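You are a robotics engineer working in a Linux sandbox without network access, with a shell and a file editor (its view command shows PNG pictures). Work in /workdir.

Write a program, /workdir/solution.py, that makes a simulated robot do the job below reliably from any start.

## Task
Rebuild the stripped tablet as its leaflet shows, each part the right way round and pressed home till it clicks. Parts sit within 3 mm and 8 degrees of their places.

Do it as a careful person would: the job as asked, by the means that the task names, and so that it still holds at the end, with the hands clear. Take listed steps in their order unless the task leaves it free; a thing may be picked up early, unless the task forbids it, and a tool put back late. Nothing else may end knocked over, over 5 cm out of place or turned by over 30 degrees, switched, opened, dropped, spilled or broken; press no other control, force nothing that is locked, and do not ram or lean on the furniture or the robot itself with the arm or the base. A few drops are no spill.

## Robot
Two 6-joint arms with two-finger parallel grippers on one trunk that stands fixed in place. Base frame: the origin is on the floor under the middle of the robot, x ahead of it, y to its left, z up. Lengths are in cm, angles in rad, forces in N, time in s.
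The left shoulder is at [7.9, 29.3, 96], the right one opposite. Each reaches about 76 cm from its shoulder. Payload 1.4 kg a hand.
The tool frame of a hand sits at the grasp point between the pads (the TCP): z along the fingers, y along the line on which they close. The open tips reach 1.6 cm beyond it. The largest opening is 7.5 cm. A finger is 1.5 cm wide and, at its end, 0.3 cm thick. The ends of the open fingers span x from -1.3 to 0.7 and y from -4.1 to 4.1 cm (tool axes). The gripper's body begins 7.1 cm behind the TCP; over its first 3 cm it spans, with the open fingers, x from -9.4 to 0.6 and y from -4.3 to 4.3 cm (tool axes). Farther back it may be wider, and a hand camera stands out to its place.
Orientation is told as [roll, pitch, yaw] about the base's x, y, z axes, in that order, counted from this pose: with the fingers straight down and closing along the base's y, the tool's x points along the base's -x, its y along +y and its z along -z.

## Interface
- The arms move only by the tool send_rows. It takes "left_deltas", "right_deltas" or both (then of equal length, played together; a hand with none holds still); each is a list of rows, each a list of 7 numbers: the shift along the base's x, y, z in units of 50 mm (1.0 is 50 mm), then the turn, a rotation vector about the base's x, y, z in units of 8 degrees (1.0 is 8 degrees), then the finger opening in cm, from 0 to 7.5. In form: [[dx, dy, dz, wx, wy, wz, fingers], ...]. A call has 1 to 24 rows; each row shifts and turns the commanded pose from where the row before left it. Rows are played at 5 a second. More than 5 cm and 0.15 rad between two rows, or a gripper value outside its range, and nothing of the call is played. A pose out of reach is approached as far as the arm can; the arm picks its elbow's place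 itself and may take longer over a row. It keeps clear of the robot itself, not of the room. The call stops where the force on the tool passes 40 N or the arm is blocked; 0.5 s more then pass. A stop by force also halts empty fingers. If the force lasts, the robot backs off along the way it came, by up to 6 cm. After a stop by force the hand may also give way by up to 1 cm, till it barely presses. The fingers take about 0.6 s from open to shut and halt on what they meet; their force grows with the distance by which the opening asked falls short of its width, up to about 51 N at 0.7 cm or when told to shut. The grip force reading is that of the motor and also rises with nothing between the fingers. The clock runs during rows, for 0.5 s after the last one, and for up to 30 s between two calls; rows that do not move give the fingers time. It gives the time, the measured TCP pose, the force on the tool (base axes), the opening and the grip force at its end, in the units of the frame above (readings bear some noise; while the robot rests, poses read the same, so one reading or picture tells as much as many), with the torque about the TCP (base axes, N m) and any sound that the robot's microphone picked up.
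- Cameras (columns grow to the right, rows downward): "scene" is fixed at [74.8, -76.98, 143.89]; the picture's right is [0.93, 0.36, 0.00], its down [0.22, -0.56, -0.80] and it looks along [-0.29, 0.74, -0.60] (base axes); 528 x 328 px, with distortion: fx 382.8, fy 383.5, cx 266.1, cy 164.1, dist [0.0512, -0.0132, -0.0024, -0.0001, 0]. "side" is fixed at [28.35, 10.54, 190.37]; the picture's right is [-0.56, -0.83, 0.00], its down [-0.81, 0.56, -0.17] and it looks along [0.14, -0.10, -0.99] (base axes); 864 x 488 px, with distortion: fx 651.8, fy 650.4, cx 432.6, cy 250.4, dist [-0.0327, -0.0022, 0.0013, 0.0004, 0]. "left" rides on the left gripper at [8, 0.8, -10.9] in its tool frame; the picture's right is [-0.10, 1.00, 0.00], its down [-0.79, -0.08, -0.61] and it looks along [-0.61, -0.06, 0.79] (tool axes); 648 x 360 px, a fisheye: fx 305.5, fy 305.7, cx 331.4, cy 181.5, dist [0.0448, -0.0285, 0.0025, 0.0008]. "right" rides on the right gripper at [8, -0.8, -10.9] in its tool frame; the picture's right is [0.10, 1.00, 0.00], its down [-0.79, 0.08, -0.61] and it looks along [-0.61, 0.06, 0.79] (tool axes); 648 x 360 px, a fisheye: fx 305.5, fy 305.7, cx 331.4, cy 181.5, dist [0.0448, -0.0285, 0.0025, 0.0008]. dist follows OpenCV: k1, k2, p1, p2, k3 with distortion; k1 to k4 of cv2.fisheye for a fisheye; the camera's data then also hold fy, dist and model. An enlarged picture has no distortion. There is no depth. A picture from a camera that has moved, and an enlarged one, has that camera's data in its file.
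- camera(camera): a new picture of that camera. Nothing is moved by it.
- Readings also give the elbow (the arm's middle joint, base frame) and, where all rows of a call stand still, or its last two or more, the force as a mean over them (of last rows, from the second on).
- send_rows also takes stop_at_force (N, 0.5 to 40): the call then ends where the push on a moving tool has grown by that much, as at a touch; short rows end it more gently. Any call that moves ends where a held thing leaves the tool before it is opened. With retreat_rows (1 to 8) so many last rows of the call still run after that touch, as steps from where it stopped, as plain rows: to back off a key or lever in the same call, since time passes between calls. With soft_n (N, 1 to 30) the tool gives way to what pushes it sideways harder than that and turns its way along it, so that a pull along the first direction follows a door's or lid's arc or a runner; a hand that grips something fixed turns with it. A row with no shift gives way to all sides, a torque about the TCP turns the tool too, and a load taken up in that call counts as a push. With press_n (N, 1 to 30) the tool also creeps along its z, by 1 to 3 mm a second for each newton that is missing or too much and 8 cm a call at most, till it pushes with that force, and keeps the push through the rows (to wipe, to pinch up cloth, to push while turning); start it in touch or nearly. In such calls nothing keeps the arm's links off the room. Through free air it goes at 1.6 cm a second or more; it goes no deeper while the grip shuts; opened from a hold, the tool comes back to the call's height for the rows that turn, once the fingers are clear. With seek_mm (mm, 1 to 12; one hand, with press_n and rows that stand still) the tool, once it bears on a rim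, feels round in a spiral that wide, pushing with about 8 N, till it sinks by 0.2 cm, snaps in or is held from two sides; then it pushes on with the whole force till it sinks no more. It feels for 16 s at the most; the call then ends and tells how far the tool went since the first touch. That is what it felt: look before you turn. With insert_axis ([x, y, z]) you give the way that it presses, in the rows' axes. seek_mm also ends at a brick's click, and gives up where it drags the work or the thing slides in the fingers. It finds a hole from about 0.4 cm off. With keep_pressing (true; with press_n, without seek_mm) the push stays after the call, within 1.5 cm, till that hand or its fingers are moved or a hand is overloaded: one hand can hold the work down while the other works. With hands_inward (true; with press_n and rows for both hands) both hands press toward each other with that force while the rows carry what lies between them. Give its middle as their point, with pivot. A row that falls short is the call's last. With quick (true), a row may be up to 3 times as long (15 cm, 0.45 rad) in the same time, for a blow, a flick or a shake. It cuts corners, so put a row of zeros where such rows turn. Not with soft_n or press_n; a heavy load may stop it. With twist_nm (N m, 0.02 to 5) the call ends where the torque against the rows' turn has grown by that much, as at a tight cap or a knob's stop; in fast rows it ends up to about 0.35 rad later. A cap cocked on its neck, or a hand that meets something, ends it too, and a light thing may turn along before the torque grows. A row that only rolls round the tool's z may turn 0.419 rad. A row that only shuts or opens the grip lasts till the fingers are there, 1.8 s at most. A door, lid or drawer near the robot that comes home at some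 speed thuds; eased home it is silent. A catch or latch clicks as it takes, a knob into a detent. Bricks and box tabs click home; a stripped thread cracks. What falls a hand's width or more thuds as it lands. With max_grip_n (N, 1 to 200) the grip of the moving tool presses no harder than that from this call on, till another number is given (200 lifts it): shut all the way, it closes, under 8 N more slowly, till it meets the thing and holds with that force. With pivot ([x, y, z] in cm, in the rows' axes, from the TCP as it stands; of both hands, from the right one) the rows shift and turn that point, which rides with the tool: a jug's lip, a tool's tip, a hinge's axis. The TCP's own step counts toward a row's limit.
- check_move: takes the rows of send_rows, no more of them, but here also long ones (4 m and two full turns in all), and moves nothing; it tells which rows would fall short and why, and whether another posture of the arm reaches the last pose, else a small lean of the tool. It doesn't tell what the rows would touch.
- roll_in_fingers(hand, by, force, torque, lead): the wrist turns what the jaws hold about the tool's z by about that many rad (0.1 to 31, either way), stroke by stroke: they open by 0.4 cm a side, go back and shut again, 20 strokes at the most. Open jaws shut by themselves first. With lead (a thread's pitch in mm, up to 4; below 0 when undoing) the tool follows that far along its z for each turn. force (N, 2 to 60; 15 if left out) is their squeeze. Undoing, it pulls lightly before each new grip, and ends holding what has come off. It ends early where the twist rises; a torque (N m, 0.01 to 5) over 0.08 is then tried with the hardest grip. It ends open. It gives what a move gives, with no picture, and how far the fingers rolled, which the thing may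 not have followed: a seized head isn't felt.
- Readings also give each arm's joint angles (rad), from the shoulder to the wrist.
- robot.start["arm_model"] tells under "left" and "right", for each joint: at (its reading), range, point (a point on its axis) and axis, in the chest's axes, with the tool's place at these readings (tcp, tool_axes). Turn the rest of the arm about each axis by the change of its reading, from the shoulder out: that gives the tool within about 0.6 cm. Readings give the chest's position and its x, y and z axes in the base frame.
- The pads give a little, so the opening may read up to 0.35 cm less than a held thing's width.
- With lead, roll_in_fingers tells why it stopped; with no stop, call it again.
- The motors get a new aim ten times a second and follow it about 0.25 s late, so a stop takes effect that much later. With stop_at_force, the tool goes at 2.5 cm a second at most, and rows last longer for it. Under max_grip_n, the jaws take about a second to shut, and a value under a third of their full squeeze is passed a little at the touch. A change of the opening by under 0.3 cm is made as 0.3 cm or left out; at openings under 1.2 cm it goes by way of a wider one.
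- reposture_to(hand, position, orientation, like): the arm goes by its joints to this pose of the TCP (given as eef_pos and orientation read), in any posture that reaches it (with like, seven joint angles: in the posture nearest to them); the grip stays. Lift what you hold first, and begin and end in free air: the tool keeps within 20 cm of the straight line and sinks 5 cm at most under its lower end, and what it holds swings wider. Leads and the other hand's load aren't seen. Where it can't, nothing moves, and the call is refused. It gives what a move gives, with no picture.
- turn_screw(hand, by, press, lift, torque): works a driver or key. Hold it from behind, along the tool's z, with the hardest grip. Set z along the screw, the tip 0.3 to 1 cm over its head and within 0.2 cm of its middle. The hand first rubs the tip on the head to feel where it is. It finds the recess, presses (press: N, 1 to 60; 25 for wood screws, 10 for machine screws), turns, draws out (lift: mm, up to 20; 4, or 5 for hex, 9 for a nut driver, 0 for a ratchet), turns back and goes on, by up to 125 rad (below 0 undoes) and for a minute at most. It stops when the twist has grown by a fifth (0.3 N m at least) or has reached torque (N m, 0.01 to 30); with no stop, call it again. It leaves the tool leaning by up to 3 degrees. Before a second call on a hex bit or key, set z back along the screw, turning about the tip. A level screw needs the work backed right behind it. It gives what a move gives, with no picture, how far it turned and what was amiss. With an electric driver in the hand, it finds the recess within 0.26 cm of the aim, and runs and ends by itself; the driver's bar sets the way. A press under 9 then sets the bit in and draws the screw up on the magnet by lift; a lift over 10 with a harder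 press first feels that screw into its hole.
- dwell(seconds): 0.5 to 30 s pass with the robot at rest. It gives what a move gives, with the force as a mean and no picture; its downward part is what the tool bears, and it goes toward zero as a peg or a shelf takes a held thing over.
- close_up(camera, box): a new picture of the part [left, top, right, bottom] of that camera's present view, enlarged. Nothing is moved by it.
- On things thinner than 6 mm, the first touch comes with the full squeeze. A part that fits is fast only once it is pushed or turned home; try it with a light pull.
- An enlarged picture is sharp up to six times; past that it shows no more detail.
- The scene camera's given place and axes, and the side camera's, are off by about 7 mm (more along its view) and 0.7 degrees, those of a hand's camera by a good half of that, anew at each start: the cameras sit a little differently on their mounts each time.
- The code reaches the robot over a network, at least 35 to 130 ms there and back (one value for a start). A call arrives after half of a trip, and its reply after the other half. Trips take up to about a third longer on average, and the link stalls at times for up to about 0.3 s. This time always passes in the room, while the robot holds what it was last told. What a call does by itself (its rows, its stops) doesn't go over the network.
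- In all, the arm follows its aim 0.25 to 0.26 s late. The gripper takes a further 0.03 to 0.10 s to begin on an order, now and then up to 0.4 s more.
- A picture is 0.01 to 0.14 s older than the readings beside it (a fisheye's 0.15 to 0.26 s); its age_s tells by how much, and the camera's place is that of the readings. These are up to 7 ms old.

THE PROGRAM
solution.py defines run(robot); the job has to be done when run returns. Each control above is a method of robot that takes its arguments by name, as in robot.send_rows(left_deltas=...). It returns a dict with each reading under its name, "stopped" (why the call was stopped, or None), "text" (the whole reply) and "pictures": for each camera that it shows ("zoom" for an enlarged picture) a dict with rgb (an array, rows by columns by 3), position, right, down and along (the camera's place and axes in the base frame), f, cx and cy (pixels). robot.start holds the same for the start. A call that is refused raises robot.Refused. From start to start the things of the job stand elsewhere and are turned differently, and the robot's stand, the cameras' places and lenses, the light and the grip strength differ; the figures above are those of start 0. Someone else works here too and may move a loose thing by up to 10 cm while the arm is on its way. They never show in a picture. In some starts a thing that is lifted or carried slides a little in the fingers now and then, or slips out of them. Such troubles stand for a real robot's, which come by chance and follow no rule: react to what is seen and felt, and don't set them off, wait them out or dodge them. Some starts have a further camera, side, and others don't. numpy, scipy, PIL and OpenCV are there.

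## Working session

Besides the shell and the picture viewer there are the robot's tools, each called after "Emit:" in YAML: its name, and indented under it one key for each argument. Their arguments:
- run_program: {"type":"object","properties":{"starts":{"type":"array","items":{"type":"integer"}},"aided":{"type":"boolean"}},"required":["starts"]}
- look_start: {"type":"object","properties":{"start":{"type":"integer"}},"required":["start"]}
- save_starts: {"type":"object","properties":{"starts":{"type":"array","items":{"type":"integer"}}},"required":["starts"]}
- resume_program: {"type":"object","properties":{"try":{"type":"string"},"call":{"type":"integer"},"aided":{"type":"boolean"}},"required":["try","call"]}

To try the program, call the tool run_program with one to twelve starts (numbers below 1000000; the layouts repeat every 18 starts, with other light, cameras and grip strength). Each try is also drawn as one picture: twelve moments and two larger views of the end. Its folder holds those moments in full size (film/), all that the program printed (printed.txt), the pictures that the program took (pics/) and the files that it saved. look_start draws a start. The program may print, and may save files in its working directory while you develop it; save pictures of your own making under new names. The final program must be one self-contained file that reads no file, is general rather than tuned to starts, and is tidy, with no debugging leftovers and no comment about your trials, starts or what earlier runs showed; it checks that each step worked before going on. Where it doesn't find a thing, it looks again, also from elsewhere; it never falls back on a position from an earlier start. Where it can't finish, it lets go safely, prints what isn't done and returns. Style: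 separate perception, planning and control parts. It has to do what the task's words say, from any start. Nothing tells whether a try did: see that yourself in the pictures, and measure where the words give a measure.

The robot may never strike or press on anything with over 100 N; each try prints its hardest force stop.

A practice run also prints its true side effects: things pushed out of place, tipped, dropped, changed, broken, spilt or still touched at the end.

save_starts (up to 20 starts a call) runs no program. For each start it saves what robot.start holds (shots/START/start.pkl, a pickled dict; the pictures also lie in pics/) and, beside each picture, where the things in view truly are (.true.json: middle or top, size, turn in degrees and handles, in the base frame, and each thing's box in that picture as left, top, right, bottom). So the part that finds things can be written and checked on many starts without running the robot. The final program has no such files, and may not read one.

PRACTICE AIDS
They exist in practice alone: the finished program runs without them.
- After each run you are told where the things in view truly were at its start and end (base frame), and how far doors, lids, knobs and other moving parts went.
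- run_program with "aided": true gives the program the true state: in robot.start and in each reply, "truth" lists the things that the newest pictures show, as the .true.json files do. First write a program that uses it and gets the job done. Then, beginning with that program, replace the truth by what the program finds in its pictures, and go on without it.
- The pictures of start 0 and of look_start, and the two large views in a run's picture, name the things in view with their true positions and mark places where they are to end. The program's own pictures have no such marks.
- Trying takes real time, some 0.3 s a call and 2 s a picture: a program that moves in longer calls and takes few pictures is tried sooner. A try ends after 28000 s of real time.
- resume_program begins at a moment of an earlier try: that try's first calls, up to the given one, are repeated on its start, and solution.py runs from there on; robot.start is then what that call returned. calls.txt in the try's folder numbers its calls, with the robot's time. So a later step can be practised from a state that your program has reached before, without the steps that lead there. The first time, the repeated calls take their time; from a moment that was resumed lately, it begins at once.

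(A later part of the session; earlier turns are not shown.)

```bash
cd /workdir; cat src/00_head.py src/60_job.py
```

```text
"""Rebuild the stripped tablet in the order of its leaflet.

Layout of this file
  geometry    rigid transforms
  catalogue   shape, print and seat of every part, and the order of the leaflet
  perception  pictures, search and edge fitting of the catalogue's models
  planning    arm kinematics, choice of hand and grip
  control     friction-aware arm motion, looking, picking, placing, pressing
  job         the leaflet's steps with their checks and retries

Lengths are in cm, angles in rad, forces in N.
"""
import contextlib
import copy
import functools
import itertools
import re
from collections import namedtuple

import cv2
import numpy as np
from scipy.linalg import block_diag, eigh
from scipy.spatial.transform import Rotation


# ============================================================================
# Geometry
# ============================================================================

def pose(xyz=(0, 0, 0), rot=None):
    """A 4x4 transform from a position and a rotation matrix."""
    T = np.eye(4)
    T[:3, 3] = xyz
    if rot is not None:
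        T[:3, :3] = rot
    return T


def turn(rotvec):
    return cv2.Rodrigues(np.asarray(rotvec, float))[0]


def rotvec(R):
    return Rotation.from_matrix(R[:3, :3]).as_rotvec()


def flat(x, y, z=0.0, yaw=0.0):
    """The pose of a thing that lies level."""
    return pose((x, y, z), turn((0, 0, yaw)))


def inv(T):
    return pose(-T[:3, :3].T @ T[:3, 3], T[:3, :3].T)


def apply(T, points):
    return np.asarray(points, float) @ T[:3, :3].T + T[:3, 3]


def step(xi):
    """A small motion (shift, rotation vector) as a transform."""
    return pose(xi[:3], turn(xi[3:]))


def unstep(T):
    return np.r_[T[:3, 3], rotvec(T)]


def wrap(angle):
    return (angle + np.pi) % (2 * np.pi) - np.pi


def yaw_of(T):
    return np.arctan2(T[1, 0] - T[0, 1], T[0, 0] + T[1, 1])


def tilt_of(T):
    return np.arccos(np.clip(T[2, 2], -1, 1))


def levelled(T, z=None):
    return flat(T[0, 3], T[1, 3], T[2, 3] if z is None else z, yaw_of(T))


def lifted(T, height):
    return flat(0, 0, height) @ T


def at_height(T, camera, z):
    """A pose moved along a camera's line of sight to a height."""
    eye, ray = camera[:3, 3], T[:3, 3] - camera[:3, 3]
    return pose(eye + ray * (z - eye[2]) / ray[2], T[:3, :3])


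def apart(A, B):
    """Distance between two poses as seen from above."""
    return np.linalg.norm(A[:2, 3] - B[:2, 3])


def angle_between(A, B):
    return np.arccos(np.clip((np.sum(A[:3, :3] * B[:3, :3]) - 1) / 2, -1, 1))


def unit(v):
    return v / np.maximum(np.linalg.norm(v, axis=-1, keepdims=True), 1e-9)


class Setback(Exception):
    """A step did not go as meant; the job takes stock and tries again."""
def TRACE(*args): pass  # DEV
def LOG(*args): pass  # DEV
def MOTION(*args): pass  # DEV
def REPORT(*args): pass  # DEV
def TRUTH(*args): pass  # DEV
def CHECKPOINT(*args): pass  # DEV


# ============================================================================
# Job
# ============================================================================

SETTLED = 0.11          # a part may be let go when no corner is farther off its seat than this
PRESSABLE = 0.135       # ... and pressed when none is farther off than this, so that it clears the guide walls
STROKES = 12, 18, 24, 30, 36    # the ever firmer pushes that take a part home
ATTEMPTS = 30
MISHAPS = Setback, np.linalg.LinAlgError, cv2.error, ValueError
LOOKOUTS = (30, 99, -5), (39, 103, 20)      # x, z and lean in degrees of a hand that overlooks the table


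class Job(Skills):
    """The leaflet's steps, each checked before the next is begun."""

    def __init__(self, robot):
        super().__init__(robot)
        self.robot = robot
        self.cameras = [name for name in ("side", "scene") if name in robot.start["pictures"]]
        self.worker = None      # the hand that handled a part last
        self.left, self.trouble = list(SEATS), None

    # -- finding things

    def enlarged(self, camera, overview, centre, radius):
        """A camera's close-up of a place on the mat; None if that is out of its view."""
        square = np.c_[rounded(*centre[:2], 2 * radius, 2 * radius), np.full(4, MAT_TOP + 0.5)]
        uv = np.clip(overview.project(apply(inv(overview.told), square)), 0, overview.shape[::-1])
        if np.ptp(uv, axis=0).min() < 20:
            return None
        view = np.r_[uv.min(0), uv.max(0)].round().astype(int).tolist()
        return self.masked(camera, self.robot.close_up(camera=camera, box=view)["pictures"]["zoom"])

    def masked(self, camera, data):
        """A camera's picture, without the fingers if it rides on a hand."""
        picture = Picture(data)
        for arm in self.arms:
            if arm.side == camera:
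                hide_hand(picture, arm.mount, arm.width)
        return picture

    def overviews(self, hands=False):
        """Pictures of the whole table as (camera, picture): the fixed cameras', then the hands' if wanted."""
        for arm in self.arms:
            if not arm.parked:
                self.park(arm)
        for camera in self.cameras:
            yield camera, Picture(self.robot.camera(camera=camera)["pictures"][camera])
        for arm in self.arms if hands else ():
            for x, z, degrees in LOOKOUTS:
                arm.parked = False
                arm.glide(arm.chain.solve(pose((x, arm.chain.points[0, 1] * 0.6, z), leaning(0, np.radians(degrees)))), 4.0)
                yield arm.side, self.masked(arm.side, self.robot.camera(camera=arm.side)["pictures"][arm.side])
            self.park(arm)

    def locate(self, name):
        """The pose of the shell, a tray or the cover, from the first camera that shows it well."""
        group = [(MODELS[name], np.eye(4))]
        group += [(MODELS[kind], flat(x, y, PEDESTAL)) for kind, x, y in TRAYS.get(name, []) if kind != "battery"]
        height = MAT_TOP + {"shell": SHELL_FLOOR, "cover": 0}.get(name, TRAY_FLOOR)
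        yaws = np.radians(np.arange(-180, 180, 5) if name == "cover" else np.arange(-150, -29, 5))
        best = 0.0, None
        for camera, overview in self.overviews(hands=True):
            tilt = 0.03 if camera in self.cameras else 0.08
            for _, T in search(overview, overview.told, group, np.array([50, 8, height]), 48, yaws, 2):
                picture = self.enlarged(camera, overview, T[:3, 3], group[0][0].radius + 3)
                for flip in (0, np.pi)[:1 + (name == "cover")] if picture else ():
                    guess = inv(picture.told) @ T @ flat(0, 0, 0, flip)
                    result = fit(picture, group, guess, (2, 2, 2, tilt, tilt, 0.1), slack=1.5)
                    TRACE("locate " + name + " " + camera, None, picture, [(m, result.pose @ P) for m, P in group], [], result)  # DEV
                    score = result.score * (name != "cover" or likeness(picture, MODELS[name], result.pose) > 0.25)
                    if score > best[0] and result.count > 100:
                        best = score, levelled(at_height(picture.told @ result.pose, picture.told, height))
                if best[0] > 0.55:
                    return best[1]
        if best[0] < 0.35:
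            raise Setback(f"the {name} was not found")
        return best[1]

    def survey(self):
        """Find the shell, the trays, the cover and the batteries."""
        for name in ("shell", *TRAYS):
            self.scene.add_base(name, self.insist(self.locate, name))
        self.scene.add("cover", self.shell, inv(self.shell.pose) @ self.insist(self.locate, "cover"), False)
        self.planner.choose_berth()
        batteries = [self.scene.add("battery", self.shell, np.eye(4), False) for _ in range(2)]
        for battery in batteries:
            battery.lost = True
        candidates = self.insist(self.scan, batteries[0])
        for arm in self.arms:
            self.insist(self.calibrate, arm)
        for battery in batteries:
            self.confirm(battery, candidates)

    def insist(self, action, *arguments):
        """Do something, again after a setback."""
        for _ in range(2):
            try:
                return action(*arguments)
            except MISHAPS:
                LOG("   SETBACK", __import__("traceback").format_exc()[-200:])  # DEV
                continue
        return action(*arguments)

    def scan(self, thing):
        """Where the fixed cameras' close-ups show things like a lost one, the likeliest first."""
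        found = []
        for camera, overview in self.overviews():
            for x, y in itertools.product((-42, -14, 14, 42), (-6, 16)):
                centre = apply(self.scene.mat, (x, y, 0))
                picture = self.enlarged(camera, overview, centre, 20)
                found += self.scene.hunt(picture, picture.told, thing, centre, 16, False) if picture else []
        distinct = []
        for _, T in sorted(found, key=lambda item: -item[0]):
            distinct += [T] if all(apart(T, U) > 4.5 for U in distinct) else []
        return distinct[:5]

    def calibrate(self, arm):
        """Find where the arm's camera sits relative to its fingertips, and the shell relative to both."""
        pictures, side = [], np.sign(arm.chain.points[0, 1])
        for x, y in ((-5, -4), (-8, -1), (-3, 0), (-6, 2), (0, -4), (-9, -4)):
            vantage = self.planner.vantage(apply(self.shell.pose, (x * side, y, 0)), self.shell, 22, [arm])
            self.go(arm, vantage[1], self.shell, OPEN)
            pictures.append(arm.picture())
            mount = find_fingertips(pictures, arm.mount, arm.width) if len(pictures) > 2 else None
            if mount is not None:
                LOG("   mount", arm.side, mount[:3, 3] - arm.mount[:3, 3])  # DEV
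                arm.mount = mount
                break
        else:
            raise Setback(f"the {arm.side} hand's camera does not show its fingertips")
        if not self.view(arm, self.shell, 7.0)[1]:
            if not self.look_at(self.shell.pose[:3, 3], self.shell, 32, WIDE_VIEW, arms=[arm])[2]:
                raise Setback("the shell does not show to the hand")

    def look_for(self, thing, place, distance, reach, **choice):
        """Look for a lost thing round a place with a hand's camera. Returns the best find's quality and pose."""
        anchor, point = self.scene.nearest_anchor(place), np.r_[place[:2, 3], MAT_TOP + 0.5]
        try:
            view = WIDE_VIEW if thing.model.radius > 4 else CLOSE_VIEW
            arm, picture, _ = self.look_at(point, anchor, distance, view, **choice)
        except Setback:
            return 0.0, None
        return next(iter(self.scene.hunt(picture, arm.camera(anchor), thing, point, reach)), (0.0, None))

    def confirm(self, thing, candidates):
        """Take a close look at likely places of a lost thing, till one of them holds it.
        One that stands on edge is looked in the face, to tell its top from its underside."""
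        distance = 20 + 0.6 * thing.model.radius
        while candidates:
            quality, T = self.look_for(thing, candidates.pop(0), distance, 5.0)
            if quality > 0.58 and abs(T[2, 2]) < 0.6:
                second = self.look_for(thing, T, distance, 2.0, normal=T[:3, 2])
                quality, T = second if second[0] > 0.58 else (quality, T)
            if quality > 0.58:
                LOG("   found", thing.kind, "%.2f" % quality, T[:3, 3], "yaw %.0f tilt %.0f" % (np.degrees(yaw_of(T)), np.degrees(tilt_of(T))))  # DEV
                thing.rest(self.scene.nearest_anchor(T), T, False)
                return True
        return False

    def find(self, thing):
        """Look for a lost thing where it was and round there, then over the whole mat. False if it isn't found."""
        def sweep(places, distance):
            for place in places:
                _, T = self.look_for(thing, place, distance, 10.0)
                if T is not None and self.confirm(thing, [T]):
                    return True
            return False

        was = thing.pose
        near = [was] + [was @ flat(0, 0, 0, angle) @ flat(9, 0) for angle in np.radians(np.arange(0, 360, 60))]
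        mat = [self.scene.mat @ flat(x, y) for x in range(-48, 49, 12) for y in (-12, -1, 10, 21)]
        return (sweep(near, 26) or self.confirm(thing, self.scan(thing))
                or sweep(sorted(mat, key=lambda T: apart(T, was)), 26) or sweep(near, 21))

    # -- the steps

    def carry(self, thing, goal, allowed, aside=False):
        """Take a thing one leg of its way to the goal."""
        if thing.toppled:
            return self.put_down(thing) if thing.holder else self.right(thing)
        held = thing.holder and Hold(0, thing.holder, Grip(0, inv(thing.local), thing.holder.width + 0.15), None, None)
        starts = [held] if held else self.planner.holds(thing, thing.pose, thing.anchor, True)
        effort = min((start.cost + start.grip.cost for start in starts), default=np.inf)
        if effort > 4.5:
            cost, shift = self.planner.haul(thing)
            LOG("   haul %.1f against %.1f" % (cost, effort), shift)  # DEV
            if cost + 1.5 + 3 * thing.shifts < effort:
                return self.drag(thing, shift)
        route = self.planner.route(thing, goal, starts, aside)
        if held and not route:
            return self.put_down(thing)
        if not route:
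            nearer = min(self.arms, key=lambda arm: self.planner.stretch(goal[:3, 3], [arm]))
            shift = self.planner.haul(thing, [nearer])[1]
            if shift is not None and thing.shifts < 5:
                return self.drag(thing, shift)
            thing.lost = True
            raise Setback(f"the {thing.kind} is out of reach")
        start, end, anchor, final = route
        LOG("   route", start.arm.side, "cost %.1f + %.1f" % (start.cost, end.cost), "pitch %.0f" % np.degrees(tilt_of(start.grip.hand @ pose(rot=DOWN))), "at", start.grip.hand[:3, 3], "w %.1f open %.1f" % (start.grip.width, end.opening), start.opening, "final" if final else unstep(inv(self.shell.pose) @ end.pose), "tilt %.2f" % tilt_of(end.pose))  # DEV
        if not held:
            self.pick(start, thing)
            now = self.planner.hold(start.arm, thing, start.grip._replace(hand=inv(thing.local)), end.pose, anchor, False)
            if now is None or now.cost > end.cost + 2:
                return      # it sits otherwise in the fingers than was planned for
        self.worker = self.place(end, thing, anchor, allowed if final else 0.4 + 0.08 * thing.model.radius, final and thing.kind == "cover")

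    def right(self, thing):
        """Take one step towards setting a toppled part upright."""
        def effort(plan):
            return plan[0].cost if plan else np.inf

        plan, bearable = self.planner.righting(thing, True), 6 + 4 * thing.shifts
        if effort(plan) > bearable:
            plan = min(plan, self.planner.righting(thing, False), key=effort)
            shift = self.planner.haul(thing)[1] if effort(plan) > bearable + 3 else None
            thing.shifts += shift is None
            if shift is not None:
                return self.drag(thing, shift)
        if plan is None:
            raise Setback(f"the {thing.kind} has toppled out of reach")
        LOG("   righting", plan[0].arm.side, "cost %.1f" % plan[0].cost, "tilt %.0f ->" % np.degrees(tilt_of(thing.pose)), "%.0f" % np.degrees(tilt_of(plan[1] @ inv(plan[0].grip.hand))), "hand tilt %.0f -> %.0f" % tuple(np.degrees(tilt_of(H @ pose(rot=DOWN))) for H in (thing.pose @ plan[0].grip.hand, plan[1])), "w %.1f at" % plan[0].grip.width, plan[1][:3, 3])  # DEV
        self.turn_back(thing, *plan)

    def put_down(self, thing):
        """Lay a held thing down right where it is."""
        arm, anchor = thing.holder, thing.anchor
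        T = lifted(thing.pose, -self.scene.clearance(thing, thing.pose))
        with contextlib.suppress(Setback):
            arm.glide(arm.belief.joints(lifted(T, 0.5) @ inv(thing.local), anchor))
            arm.sink(0.9, True)
        arm.fingers(arm.width + 1.2)
        thing.rest(anchor, T, False)
        arm.sink(-2.0)

    def in_the_way(self, thing):
        """Whether a loose thing lies on the shell, on its berth or on top of another part."""
        if self.planner.on_berth(thing.model, thing.pose):
            return True
        others = [t for t in self.scene.lying([thing]) if t.kind not in TRAYS and t.kind != "battery"]
        skip = [t for t in self.scene.things if t not in others or t.pose[2, 3] > thing.pose[2, 3] - 0.1 and t.kind != "shell"]
        return self.scene.under(thing.model, thing.pose, skip, 0.3).max() > MAT_TOP

    def persist(self, thing, action, attempts=ATTEMPTS):
        """Repeat an action on a thing till it says that it is done, getting over setbacks."""
        self.planner.snags.clear()
        for _ in range(attempts):
            self.errand = None
            try:
                self.follow_creep()
                if thing.holder:
                    self.check_grip(thing.holder, thing)
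                if thing.lost and not self.find(thing):
                    self.trouble = f"the {thing.kind} was not found"
                    return False
                if action():
                    return True
            except MISHAPS as setback:
                LOG("   SETBACK", setback if isinstance(setback, Setback) else __import__("traceback").format_exc())  # DEV
                self.trouble = str(setback)
                self.planner.snags += [self.errand] if self.errand else []
        return False

    def clear_batteries(self):
        """Move batteries that are in the way onto the mat."""
        goal = self.shell.pose @ flat(0, -1.2)
        for battery in [t for t in self.scene.things if t.kind == "battery" and not t.fixed]:
            def clear():
                if battery.holder or self.in_the_way(battery):
                    return self.carry(battery, goal, 0.6, aside=True)
                return True

            LOG("== clear battery", battery.pose[:3, 3])  # DEV
            self.persist(battery, clear)

    def move_shell(self, goal, top, spot):
        """Slide the shell to a goal by a fingertip on a spot of the thing that is on top."""
        def look(arm, limit=2.5):
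            self.view(arm, self.shell, 10.0, limit=limit)

        def step_on():
            shift = (goal[:3, 3] - self.shell.pose[:3, 3]) * (1, 1, 0)
            LOG("   shell at", unstep(inv(self.scene.mat) @ self.shell.pose))  # DEV
            if np.linalg.norm(shift) < 2:
                return True
            arm, went = self.slide(top, [[spot]], shift, 10, look)
            self.scene.move_anchor(self.shell, pose(went) @ self.shell.pose, 1.5)
            look(arm, 0.0)

        self.persist(top, step_on, 5)

    def home(self, seat):
        """A seat's pose, as the shell and the main board now lie."""
        frame = self.shell.pose
        if seat.kind in ON_MAIN_BOARD:
            frame = self.scene.first("main board").pose @ inv(flat(*SEATS[0].at))
        return frame @ flat(*seat.at)

    def fit_part(self, seat):
        """Bring a part to its seat and press it home. False if that failed."""
        spare = [t for t in self.scene.things if t.kind == seat.kind and not t.fixed]
        thing = min(spare, key=lambda t: apart(t.pose, self.home(seat)) + 100 * t.lost)
        slack = 1.5 if seat.kind in ("heat sink", "ribbon", "cover") else 1.0
        spots, leniency = HANDLING[seat.kind].spots, 1.0
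        tried = []      # for each press since the part was laid down, whether it clicked
        self.ear.forget()

        def step_on():
            nonlocal leniency
            if self.ear.strays and not thing.holder:
                return self.refasten(thing)
            home = self.home(seat)
            off = np.inf if thing.holder or thing.toppled else misfit(thing.model, thing.pose, home) / slack
            if self.ear.latched and off < 0.45:
                return self.check_seated(thing, seat)
            exhausted = len(tried) > len(spots) + any(tried)
            if self.ear.clicks and exhausted and not any(tried[1:]) and off < SETTLED:
                self.refasten(thing)    # it clicked before and goes no deeper, so it was another part that popped
                return self.check_seated(thing, seat)
            if exhausted or off > (SETTLED if tried else PRESSABLE * leniency):
                leniency = min(leniency + 0.2 * (off < 0.5 and not tried), 1.8)
                tried.clear()
                self.ear.latched = False
                return self.carry(thing, lifted(home, PROUD), SETTLED * slack)
            thing.firm, clicks = True, self.ear.clicks
            self.worker = self.press(thing, spots[len(tried) % len(spots)], STROKES[:4 + bool(tried)], self.worker)
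            tried.append(self.ear.clicks > clicks)
            if not self.ear.latched:
                self.look_over(thing)

        CHECKPOINT(self, "== fit " + seat.kind)  # DEV
        self.trouble = "it did not click home"
        return self.persist(thing, step_on)

    def refasten(self, thing):
        """Something has popped loose while a part was handled: press its neighbours till one clicks."""
        def gap(other):
            beyond = np.abs(apply(inv(other.pose) @ thing.pose, thing.model.points)[:, :2]) - other.model.size[:2] / 2
            return np.linalg.norm(np.maximum(beyond, 0), axis=1).min()

        def bare(other):
            return self.scene.ground(other.pose[None, :3, 3])[0] < other.pose[2, 3] + other.model.high[2] + 0.02

        neighbours = [t for t in self.scene.things if t.fixed and gap(t) < 2.5 and bare(t)]
        clicks = self.ear.clicks
        for other in sorted(neighbours, key=gap)[:3]:
            self.ear.latched = False
            LOG("   refasten", other.kind)  # DEV
            self.press(other, HANDLING[other.kind].spots[0], STROKES[:4], self.worker)
            if self.ear.latched:
                break
        self.ear.forget()
        self.ear.clicks = clicks

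    def look_over(self, thing, sure=False):
        """See how a part lies after it has been pressed. Returns how well it showed."""
        if thing.kind == "cover":
            thing.firm = False
            return self.watch(self.worker, thing)
        return self.observe(self.worker, thing, sure=sure)

    def check_seated(self, thing, seat):
        """After a click, see that the part lies in its seat; if in doubt, look again from above."""
        home = self.home(seat)
        thing.rest(self.shell, home, True)
        thing.fixed = self.look_over(thing, True) > 0.6 and misfit(thing.model, thing.pose, home) < 0.3
        if not thing.fixed and thing.kind != "cover":
            thing.rest(self.shell, home, True)
            self.worker = self.look_at(home[:3, 3], self.shell, 19)[0]
            if self.look_over(thing) < 0.75 and misfit(thing.model, thing.pose, home) < 0.6:
                thing.rest(self.shell, home, True)
        home = self.home(seat)
        LOG("   DONE", seat.kind, REPORT(self, thing, home))  # DEV
        thing.fixed = misfit(thing.model, thing.pose, home) < 0.3
        if thing.fixed:
            thing.rest(self.shell, levelled(home @ step(0.6 * unstep(inv(home) @ thing.pose)), home[2, 3]), True)
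        self.ear.latched = False
        return thing.fixed

    def finish(self):
        """Let go of everything and take the hands clear."""
        for arm in self.arms:
            try:
                for thing in [t for t in self.scene.things if t.holder is arm]:
                    self.put_down(thing)
                if not arm.parked:
                    self.park(arm)
            except Setback as setback:
                print(f"The {arm.side} hand could not be taken clear: {setback}.")

    def run(self):
        try:
            if not self.scene.things:
                self.survey()
            CHECKPOINT(self, "surveyed")  # DEV
            self.clear_batteries()
            self.move_shell(self.planner.berth, self.scene.bases["shell"], (0, -3))
            while self.left and self.fit_part(self.left[0]):
                del self.left[0]
            if not self.left and apart(self.shell.pose, self.scene.mat) > 3:
                self.move_shell(self.scene.mat, self.scene.first("cover"), (0, 0))
        except MISHAPS as setback:
            self.trouble = str(setback)
        finally:
            self.finish()
        if self.left:
            print(f"Not done ({self.trouble}): {', '.join(seat.kind for seat in self.left)}.")
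        else:
            print("Done: every part has clicked home.")


def run(robot):
    Job(robot).run()
```

```bash
cd /workdir; cat src/50_skills.py
```

```text
Tolerance = namedtuple("Tolerance", "along across height tilt yaw")     # across is the way the fingers close
WIDE_VIEW = [150, 0, 510, 220]
PARKING = 26, 48, 96            # x, distance from the middle, z


class Skills:
    """What the hands can do with a thing, each under the eye of their cameras."""

    def __init__(self, robot):
        self.scene, self.ear = Scene(), Ear()
        self.arms = [Arm(robot, side, self.ear) for side in ("left", "right")]
        self.planner = Planner(self.scene, self.arms)
        self.errand = None      # the arm that set out last, and the hand's pose that it made for

    @property
    def shell(self):
        return self.scene.bases["shell"].anchor

    def other(self, arm):
        return self.arms[arm is self.arms[0]]

    # -- getting about

    def park(self, arm):
        x, y, z = PARKING
        y *= np.sign(arm.chain.points[0, 1])
        arm.synchronise()
        above = lifted(arm.tool, np.clip(86 - arm.tool[2, 3], 0, 8))
        arm.travel(arm.chain.solve(above), arm.chain.solve(pose((x, y, z), leaning(np.sign(y) * 0.7, 0))))
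        arm.parked = True

    def load(self, arm):
        return next((thing for thing in self.scene.things if thing.holder is arm), None)

    def cruising_height(self, arm, here, hand, anchor):
        """How high the fingertips must be for the hand and its load to pass over all between two poses."""
        load = self.load(arm)
        body = [BULK, *(BLADE + (0, side * (max(arm.width, arm.opening) / 2 + 0.5), 0) for side in (-1, 1))]
        body = np.vstack(body + ([apply(load.local, load.model.skin[::3])] if load else []))
        start, end = (arm.belief.joints(lifted(T, 3), anchor) for T in (here, hand))
        height = MAT_TOP + 1.0
        for q in np.linspace(start, end, int(np.abs(end - start).max() / 0.06 + apart(here, hand) / 3) + 2):
            T = arm.belief.hand(q, anchor)
            points = apply(T, body)
            height = max(height, T[2, 3] + (self.scene.ceiling(points, 2.2) - points[:, 2]).max())
        return height + (1.3 + 0.06 * load.model.radius if load else 2.5)

    def surface(self, arm, anchor):
        """Raise the fingertips over whatever lies between them."""
        tips = arm.hand(anchor)[None, :3, 3]
        depth = self.scene.ceiling(tips, 0.5)[0] + 0.3 - tips[0, 2]
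        if depth > 0:
            arm.sink(-depth - 0.4)

    def go(self, arm, hand, anchor, opening, alone=True):
        """Take the hand to a pose, low over whatever is on the way."""
        self.errand = arm, hand
        if alone and not self.other(arm).parked:
            self.park(self.other(arm))
        arm.synchronise()
        if abs(opening - arm.opening) > 0.3:
            self.surface(arm, anchor)
        arm.opening = opening
        here, arm.parked = arm.hand(anchor), False
        if apart(here, hand) > 2.5 or angle_between(here, hand) > 0.3:
            height = self.cruising_height(arm, here, hand, anchor)
            ends = [lifted(T, max(0, height - T[2, 3])) for T in (here, hand)]
            arm.travel(*(arm.belief.joints(T, anchor) for T in ends), 2.8 if self.load(arm) else 4.0)
            if hand[2, 3] > height - 0.3:
                return
        elif hand[2, 3] > here[2, 3] + 1:
            return arm.travel(*(arm.belief.joints(T, anchor) for T in (lifted(here, hand[2, 3] - here[2, 3]), hand)))
        self.glide(arm, hand, anchor)

    def glide(self, arm, hand, anchor):
        tool = arm.belief.tool(hand, anchor)
        if arm.chain.inverse(tool)[1] < 0.3:
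            raise Setback("out of reach")
        arm.glide(arm.chain.solve(tool))

    def servo(self, arm, anchor, look, target, point, tolerance, hover=0.0, tries=14, done=lambda: False):
        """Look and step till a point of the hand (in its own frame) is where target() wants it, or till done().
        With `hover` it ends that much higher, on the arc along which the shoulder will lower it."""
        gain, last = np.ones(6), np.zeros(6)
        for count in range(tries + 1):
            look()
            if done():
                return
            tool = arm.belief.tool(target(), anchor, q=arm.q)
            if arm.chain.inverse(tool)[1] < 0.3:
                raise Setback("out of reach")
            goal, lever = arm.chain.solve(tool), arm.lever(anchor, point)
            spin = arm.chain.jacobian(arm.q)[3:]
            if np.linalg.norm(np.r_[lever[:2], 8 * spin] @ (goal - arm.q)) > (2.8 if hover else 1.2):
                raise Setback("the work is not where it was")
            across = unit(arm.tool[:3, 1] * (1, 1, 0))
            weights = np.vstack([np.cross(across, (0, 0, 1)) @ lever / tolerance.along, across @ lever / tolerance.across,
                                 spin[:2] / tolerance.tilt, spin[2] / tolerance.yaw])
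            if hover:
                weights -= np.outer(weights[:, 1], lever[2] / lever[2, 1])
            error, excess = weights @ (goal - arm.q), lever[2] @ (arm.q - goal) - hover
            LOG("      servo", (error * (tolerance.along, tolerance.across, tolerance.tilt, tolerance.tilt, tolerance.yaw)).round(3), "z %.2f" % excess, "|e| %.1f" % np.linalg.norm(error))  # DEV
            level = abs(excess) < tolerance.height * (1 + 0.04 * count)
            if count == tries and hover and np.linalg.norm(error) > 4:
                raise Setback("the hand can't be steered to its place")
            if np.linalg.norm(error) < 1.2 + 0.05 * count and level or count == tries:
                return
            steps, wrist = np.zeros(6), weights[:, 3:]
            steps[3:] = np.linalg.solve(wrist.T @ wrist + 100 * np.eye(3), wrist.T @ error)
            strayed = abs(excess) > 1.5 or abs(goal[2] - arm.q[2]) > 0.05
            if np.linalg.norm(error - weights @ steps) > 0.9 + 0.04 * count or strayed:
                goal[1] += hover / lever[2, 1]
                arm.glide(goal)
                gain, last = np.ones(6), np.zeros(6)
                if np.abs(arm.q - goal).max() > 0.08:
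                    raise Setback("the hand has met something")
            elif not level:
                sunk = arm.sink(excess)
                if hover and excess > 0.5 and sunk < 0.2 * excess:
                    raise Setback("the hand has met something")
            else:
                stuck = (steps * last > 0) & (np.abs(steps) > 0.6 * np.abs(last))
                gain, last = np.where(stuck, np.minimum(1.6 * gain, 3.0), 1.0), steps
                arm.nudge(steps + np.clip((gain - 1) * steps, -0.005, 0.005))

    # -- looking

    def view(self, arm, anchor, reach, skip=(), box=CLOSE_VIEW, limit=2.5):
        """Take a picture and tell the arm where it is. Returns the picture and whether the anchor showed.
        A surprise is looked at twice, as the arm may have been swaying. If it stays and is beyond
        the limit, it is the anchor that has moved."""
        jumps = []
        while len(jumps) < 2:
            picture = arm.picture(box)
            sighting = self.scene.sight(arm, picture, anchor, skip, reach)
            if sighting is None:
                return picture, False
            (hand, covariance), believed = sighting, arm.hand(anchor)
            jumps.append((hand - believed)[:2, 3])
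            jump, doubt = np.linalg.norm(jumps[-1]), arm.belief.doubt(arm.q, anchor)[:2].max()
            if jump < 3 * doubt:
                break
            LOG("   JUMP", unstep(inv(believed) @ hand), "doubt %.2f" % doubt)  # DEV
            arm.dwell(0.7)
        else:
            sway = np.linalg.norm(jumps[1] - jumps[0])
            covariance = covariance + np.diag(np.repeat([sway, sway / 25], 3) ** 2)
            jump = max(0, jump - 2 * sway)
            anchor.jolt(jump)
        if arm.belief.knows(anchor) and jump + 8 * abs(yaw_of(hand @ inv(believed))) > limit * (1 + doubt):
            self.scene.move_anchor(anchor, believed @ inv(hand) @ anchor.pose, 1.0)
            raise Setback("the shell or a tray has moved")
        arm.belief.note(arm.q, anchor, hand, covariance)
        return picture, True

    def follow_creep(self):
        """Guess the shell's or a tray's pose anew when many small pushes have added up."""
        for arm, base in itertools.product(self.arms, self.scene.bases.values()):
            T = arm.hand(Anchor(base.pose)) @ inv(arm.hand(base.anchor)) @ base.pose
            if misfit(base.model, T, base.pose) > 4:
                LOG("   CREPT", base.kind, unstep(inv(base.pose) @ T))  # DEV
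                self.scene.move_anchor(base.anchor, T, 0)
                base.anchor.renew()

    def observe(self, arm, thing, reach=3.0, sure=False):
        """Take a picture and update where a lying thing is, and the hand with it. Returns how well it showed.
        One that doesn't show is looked for, unless it is sure to be where it was."""
        picture, grounded = self.view(arm, thing.anchor, reach, [thing])
        score, local, firm = self.scene.track(arm, picture, thing, grounded)
        if score < 0.6 and not sure:
            thing.lost = True
            found = self.scene.hunt(picture, arm.camera(thing.anchor), thing, thing.pose[:3, 3],
                                    max(4.0, 0.7 * reach), score < 0.45)
            if found and found[0][0] > max(0.55, score + 0.1):
                thing.rest(thing.anchor, found[0][1], False)
                score, local, firm = self.scene.track(arm, picture, thing, grounded)
            if score < 0.45:
                raise Setback(f"the {thing.kind} is not where it was")
        if score > 0.45:
            thing.local, thing.firm, thing.lost = local, firm, False
            self.check_way(arm, picture, thing)
        return score

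    def inspect(self, arm, thing):
        """Take a picture and update where the hand is, and a held thing in it."""
        self.check_grip(arm, thing)
        picture, _ = self.view(arm, thing.anchor, 4.0 * (thing.kind != "cover"))
        result = self.scene.measure(arm, picture, thing, thing.grasped, (0.08, 0.08, 0.02, 0.02, 0.02, 0.04), 0.2)
        if result.score < 0.6 or misfit(thing.model, result.pose, thing.grasped) > 0.12:
            loose = self.scene.measure(arm, picture, thing, thing.grasped, (0.5, 0.5, 0.15, 0.15, 0.15, 0.1), 0.9)
            if loose.score > max(0.45, result.score + 0.03):
                LOG("   SLID", unstep(inv(thing.grasped) @ loose.pose))  # DEV
                result, thing.grasped = loose, loose.pose
        if result.score > 0.45:
            thing.local = result.pose
            self.check_way(arm, picture, thing)

    def watch(self, arm, thing):
        """Update where the cover is, which hides the shell from the hand above it, by the other hand's view."""
        eye = self.other(arm)
        if eye.parked:
            self.go(eye, self.planner.post(eye), self.shell, OPEN, alone=False)
            eye.relax()
        picture, _ = self.view(eye, self.shell, 3.0)

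        def best_fit(guesses):
            return max((self.scene.measure(eye, picture, thing, inv(self.shell.pose) @ T, (1, 1, 0.5, 0.05, 0.05, 0.05), slack)
                        for T in guesses for slack in (0.4, 1.5)), key=lambda r: r.score)

        result = best_fit([thing.pose])
        if result.score < 0.55:
            yaws = yaw_of(thing.pose) + np.linspace(-0.2, 0.2, 5)
            found = search(picture, eye.camera(self.shell), [(thing.model, np.eye(4))], thing.pose[:3, 3], 8, yaws, 3)
            result = best_fit([thing.pose] + [T for _, T in found])
        if result.score < 0.4:
            raise Setback(f"the {thing.kind} does not show")
        if thing.holder:
            noise = np.diag(np.repeat([0.01, 0.001], 3) ** 2)
            arm.belief.note(arm.q, self.shell, self.shell.pose @ result.pose @ inv(thing.local), noise)
        else:
            thing.local = result.pose
        LOG("   watch", unstep(result.pose), TRUTH(thing))  # DEV
        self.check_way(eye, picture, thing)
        return result.score

    def check_way(self, arm, picture, thing):
        """Turn a thing's pose half round if its print keeps showing that way."""
        if thing.kind in SYMMETRY or thing.toppled:
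            return
        vote = way_round(picture, thing.model, inv(arm.camera(thing.anchor)) @ thing.pose)
        thing.doubts = thing.doubts + 1 if vote < -0.15 else 0
        LOG("   WAY %.2f" % vote, thing.kind) if vote < 0.1 else 0  # DEV
        if thing.doubts >= 3:
            thing.local = thing.grasped = thing.local @ flat(0, 0, 0, np.pi)
            thing.doubts = 0
            raise Setback(f"the {thing.kind} is the other way round")

    def check_grip(self, arm, thing):
        if abs(arm.width - thing.width) > 0.3:
            arm.fingers(0)
        if arm.width < min(HANDLING[thing.kind].size or thing.model.size[:2]) - 0.55:
            thing.rest(thing.anchor, levelled(thing.pose, MAT_TOP), False)
            thing.lost = True
            raise Setback(f"the {thing.kind} is not in the fingers")

    def look_at(self, point, anchor, distance, box=CLOSE_VIEW, **choice):
        """Take a hand to where it sees a point. Returns the arm, its picture and whether the anchor showed."""
        vantage = self.planner.vantage(point, anchor, distance, **choice)
        if vantage is None:
            raise Setback("nowhere to look from")
        arm, hand = vantage
        self.go(arm, hand, anchor, OPEN)
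        return arm, *self.view(arm, anchor, 11.0, box=box)

    # -- handling

    def pick(self, hold, thing):
        """Close the fingers on a thing, and find how it sits in them."""
        arm, grip, anchor, model = hold.arm, hold.grip, thing.anchor, thing.model
        planned = hold.pose @ grip.hand
        hover, gap = thing.top - apply(planned, BLADE[:4])[:, 2].min() + 0.5, (hold.opening - grip.width) / 2
        middle = np.array([-FINGER_END / 2, 0, 0])

        def target():
            swing = turn((0, 0, yaw_of(thing.pose @ inv(hold.pose))))
            return pose(apply(thing.pose @ inv(hold.pose), planned[:3, 3]), swing @ planned[:3, :3])

        def look(reach=3.0):
            self.observe(arm, thing, reach)
            if misfit(model, thing.pose, hold.pose) > 2.0 or tilt_of(thing.pose @ inv(hold.pose)) > 0.22:
                raise Setback(f"the {thing.kind} has moved")

        self.go(arm, lifted(target(), hover + 3), anchor, hold.opening)
        look(11.0)
        now = self.planner.hold(arm, thing, grip, thing.pose, anchor, True)
        if now is None or now.cost > hold.cost + 3:
            raise Setback(f"the {thing.kind} can't be taken as planned")
        self.glide(arm, lifted(target(), hover), anchor)
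        tilt, along = min(0.06, 0.15 / grip.width), 0.12 if thing.kind == "motor" else 0.2
        self.servo(arm, anchor, look, target, middle, Tolerance(along, min(0.2, 0.4 * gap), 0.3, tilt, 0.04), hover)
        excess, tips = arm.hand(anchor)[2, 3] - target()[2, 3], fingertips(target(), hold.opening)
        if (self.scene.ground(tips, [thing]) - tips[:, 2]).max() > -0.08:
            arm.sink(excess + 0.35, True)     # a thin part on flat ground is taken with the tips on that ground
        else:
            arm.sink(excess)
            self.servo(arm, anchor, look, lambda: lifted(target(), -0.09), middle,
                       Tolerance(1.6 * along, 0.25, 0.2, 2 * tilt, 0.08), tries=5)
        self.close(arm, thing, hold)
        arm.sink(-0.9)
        self.check_grip(arm, thing)

    def close(self, arm, thing, hold):
        arm.fingers(0, max_grip_n=40 if thing.kind == "cover" else 22)
        try:
            if abs(arm.width - hold.grip.width + 0.1) > 0.4:
                raise Setback(f"the fingers missed the {thing.kind}")
            hand = arm.hand(thing.anchor)
            across = unit(hand[:3, 1] * (1, 1, 0))
            centred = pose(across * (across @ (hand[:3, 3] - thing.pose[:3, 3]))) @ thing.pose
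            thing.rest(thing.anchor, centred, thing.firm)
            self.observe(arm, thing, sure=True)
        except Setback:
            arm.fingers(hold.opening)
            arm.sink(-1.5)
            raise
        thing.local = thing.grasped = inv(arm.hand(thing.anchor)) @ thing.pose
        thing.holder, thing.width = arm, arm.width
        LOG("   closed w %.2f" % arm.width, "tips at", inv(thing.local)[:3, 3])  # DEV

    def place(self, hold, thing, anchor, allowed, watched=False):
        """Put a held thing down at the hold's pose, with no corner farther off than allowed.
        One that its seat catches is let go at once, since lifting it would lift the shell."""
        arm, model = hold.arm, thing.model
        thing.anchor, floor = anchor, apply(hold.pose, model.corners)[:, 2].min()
        tips = fingertips(hold.pose @ inv(thing.local), arm.width)
        drop = np.clip((self.scene.ground(tips) - tips[:, 2]).max(), 0, 0.5)    # the fingertips land first by so much
        goal, hover = lifted(hold.pose, drop), 0.5 + 0.03 * model.radius
        tolerance = Tolerance(0.45 * allowed, 0.45 * allowed, 0.22, min(0.05, max(0.2, 0.4 * allowed) / model.radius),
                              0.4 * allowed / model.radius)

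        def target():
            return goal @ inv(thing.local)

        def gap():
            return apply(thing.pose, model.corners)[:, 2].min() - floor - drop

        def look():
            self.watch(arm, thing) if watched else self.inspect(arm, thing)

        def caught():
            return self.ear.latched and gap() < 0.3

        def land():
            for leniency in (1, 1.1, 1.2, 1.3, 4):
                self.servo(arm, anchor, look, target, thing.local[:3, 3], tolerance, hover, done=caught)
                for _ in range(0 if caught() else 3):
                    arm.sink(gap() + 0.13 + 1.5 * arm.belief.doubt(arm.q, anchor)[2], True)
                    look()
                    LOG("   landed", unstep(inv(goal) @ thing.pose), "gap %.2f drop %.2f" % (gap(), drop))  # DEV
                    if gap() < 0.13:
                        break
                if caught() or misfit(model, thing.pose, goal) < allowed * leniency:
                    return
                arm.sink(gap() - hover)
            raise Setback(f"the {thing.kind} could not be laid in its place")

        if watched:
            self.inspect(arm, thing)
        doubt = arm.belief.doubt(arm.belief.joints(target(), anchor), anchor)[2]
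        self.go(arm, lifted(target(), hover + (4.5 if watched else min(2.5, 1.2 + 3 * doubt))), anchor, 0.0)
        look()
        self.glide(arm, lifted(target(), hover), anchor)
        try:
            land()
        except Setback:
            if not caught():
                raise
        T = levelled(thing.pose, floor)
        arm.fingers(hold.opening)
        thing.rest(anchor, T, thing.kind != "cover")
        anchor.jolt(0.1)
        arm.sink(HANDLING[thing.kind].tips - model.high[2] - 0.9)
        self.watch(arm, thing) if watched else self.observe(arm, thing)
        LOG("   lies", unstep(inv(levelled(goal, floor)) @ thing.pose))  # DEV
        return arm

    def turn_back(self, thing, hold, hand, anchor):
        """Take a toppled part, turn the hand to a pose low over the mat and let it go there."""
        arm = hold.arm
        self.pick(hold, thing)
        thing.anchor = anchor
        self.go(arm, lifted(hand, 2.5), anchor, 0.0)
        self.inspect(arm, thing)
        self.glide(arm, lifted(hand, 0.8), anchor)
        arm.sink(1.0, True)
        self.check_grip(arm, thing)
        thing.rest(anchor, thing.pose, False)
        thing.lost = True
        arm.fingers(arm.width + 1.5)
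        arm.sink(-2.5)

    def touch(self, poke, thing, point, look, precision):
        """Set closed fingers lightly on a point of a thing."""
        arm, anchor = poke.arm, thing.anchor
        offset = pose(-point()) @ poke.hand

        def target():
            return pose(point()) @ offset

        near = apart(arm.hand(anchor), target()) < 2.5
        if near:
            self.surface(arm, anchor)
            arm.fingers(0)
        self.go(arm, lifted(target(), 0.8 if near else 3.0), anchor, 0.0)
        if not near:
            look()
            self.glide(arm, lifted(target(), 0.8), anchor)
        self.servo(arm, anchor, look, target, poke.tip, Tolerance(precision, precision, 0.45, 0.1, 0.2), 0.8)
        arm.sink(arm.hand(anchor)[2, 3] - target()[2, 3] + 0.35, True)
        return -arm.lever(anchor, poke.tip)[2] / STIFFNESS      # the aim's offset for each newton downwards

    def press(self, thing, spot, forces, prefer):
        """Push a thing down at a spot in short, ever firmer strokes till it clicks."""
        def point():
            return apply(thing.pose, (*spot, thing.model.height(np.array([spot], float))[0]))

        def look():
            self.view(poke.arm, thing.anchor, 3.0)

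        poke = self.planner.poke(thing, point(), max(forces), prefer)
        if poke is None:
            raise Setback(f"the {thing.kind} is out of reach")
        arm, clicks = poke.arm, self.ear.clicks
        newton = self.touch(poke, thing, point, look, min(0.3, 0.15 * thing.model.size[:2].min()))
        base = arm.q + arm.lead(SHOULDER)
        try:
            arm.ramp(base + 5 * newton, 2)
            for force in itertools.takewhile(lambda _: self.ear.clicks == clicks, forces):
                aims = [base + share * newton for share in (0.5 * force, force, force, force, 0.5 * force, 5)]
                arm.send(aims, quick=True)
                LOG("   pushed", force, "lag %.1f" % np.linalg.norm(arm.chain.forward(aims[1])[:3, 3] - arm.tool[:3, 3]), "tip", apply(inv(thing.pose) @ arm.hand(thing.anchor), poke.tip))  # DEV
            arm.ramp(arm.rest(), 2)
            arm.sink(-1.2)
        except Setback:     # the arm could push no harder and has drawn back
            self.planner.snags.append(self.errand)
            thing.anchor.jolt(1.0)
        thing.anchor.jolt(0.4)
        return arm

    def slide(self, thing, choices, shift, force, look):
        """Move a thing along under a fingertip, set on the handiest spot of the first
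        choice that has any within reach. Returns the arm and how far the fingertip went."""
        for spots in choices:
            spots = np.c_[spots, thing.model.height(np.array(spots, float))]
            pokes = [(self.planner.poke(thing, apply(thing.pose, spot), force, shift=shift), spot) for spot in spots]
            poke, spot = min(pokes, key=lambda item: item[0].cost if item[0] else np.inf)
            if poke:
                break
        else:
            raise Setback(f"the {thing.kind} is out of reach")
        arm, anchor = poke.arm, thing.anchor
        LOG("   slide", thing.kind, arm.side, "spot", spot, "shift", shift, "pitch %.0f" % np.degrees(tilt_of(poke.hand @ pose(rot=DOWN))))  # DEV
        newton = self.touch(poke, thing, lambda: apply(thing.pose, spot), lambda: look(arm), 0.35)
        start = arm.hand(anchor)
        goal = arm.belief.joints(pose(shift) @ start, anchor)
        drag = 0.5 * unit(shift) @ arm.lever(anchor, poke.tip) / STIFFNESS      # against the friction on the ground
        arm.ramp(arm.q + arm.lead(SHOULDER) + force * newton, 3)
        arm.glide(goal, 0.6, force * (newton + drag))
        for _ in range(3):
            went = (apply(arm.hand(anchor), poke.tip) - apply(start, poke.tip))
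            LOG("   went", went, "hand turned", rotvec(arm.hand(anchor)[:3, :3] @ start[:3, :3].T), "lag", arm.aim - arm.q)  # DEV
            if np.linalg.norm(shift - went) < 0.8:
                break
            arm.ramp(arm.aim + goal - arm.q, 4)
        went = (apply(arm.hand(anchor), poke.tip) - apply(start, poke.tip)) * (1, 1, 0)
        arm.ramp(arm.rest(), 2)
        arm.sink(-2.0)
        return arm, went

    def drag(self, thing, shift):
        """Slide a loose thing to where it can be taken."""
        grid = np.array(list(itertools.product((-1, 0, 1), repeat=2)))
        choices = [np.unique(grid * np.maximum(thing.model.size[:2] / 2 - inset, 0), axis=0) for inset in (1.3, 0.55)]
        arm, went = self.slide(thing, choices, shift, 6, lambda arm: self.observe(arm, thing))
        thing.rest(thing.anchor, pose(went) @ thing.pose, False)
        thing.shifts += 1
        self.observe(arm, thing)
        LOG("   dragged to", thing.pose[:3, 3], "yaw %.0f tilt %.0f" % (np.degrees(yaw_of(thing.pose)), np.degrees(tilt_of(thing.pose))))  # DEV
```

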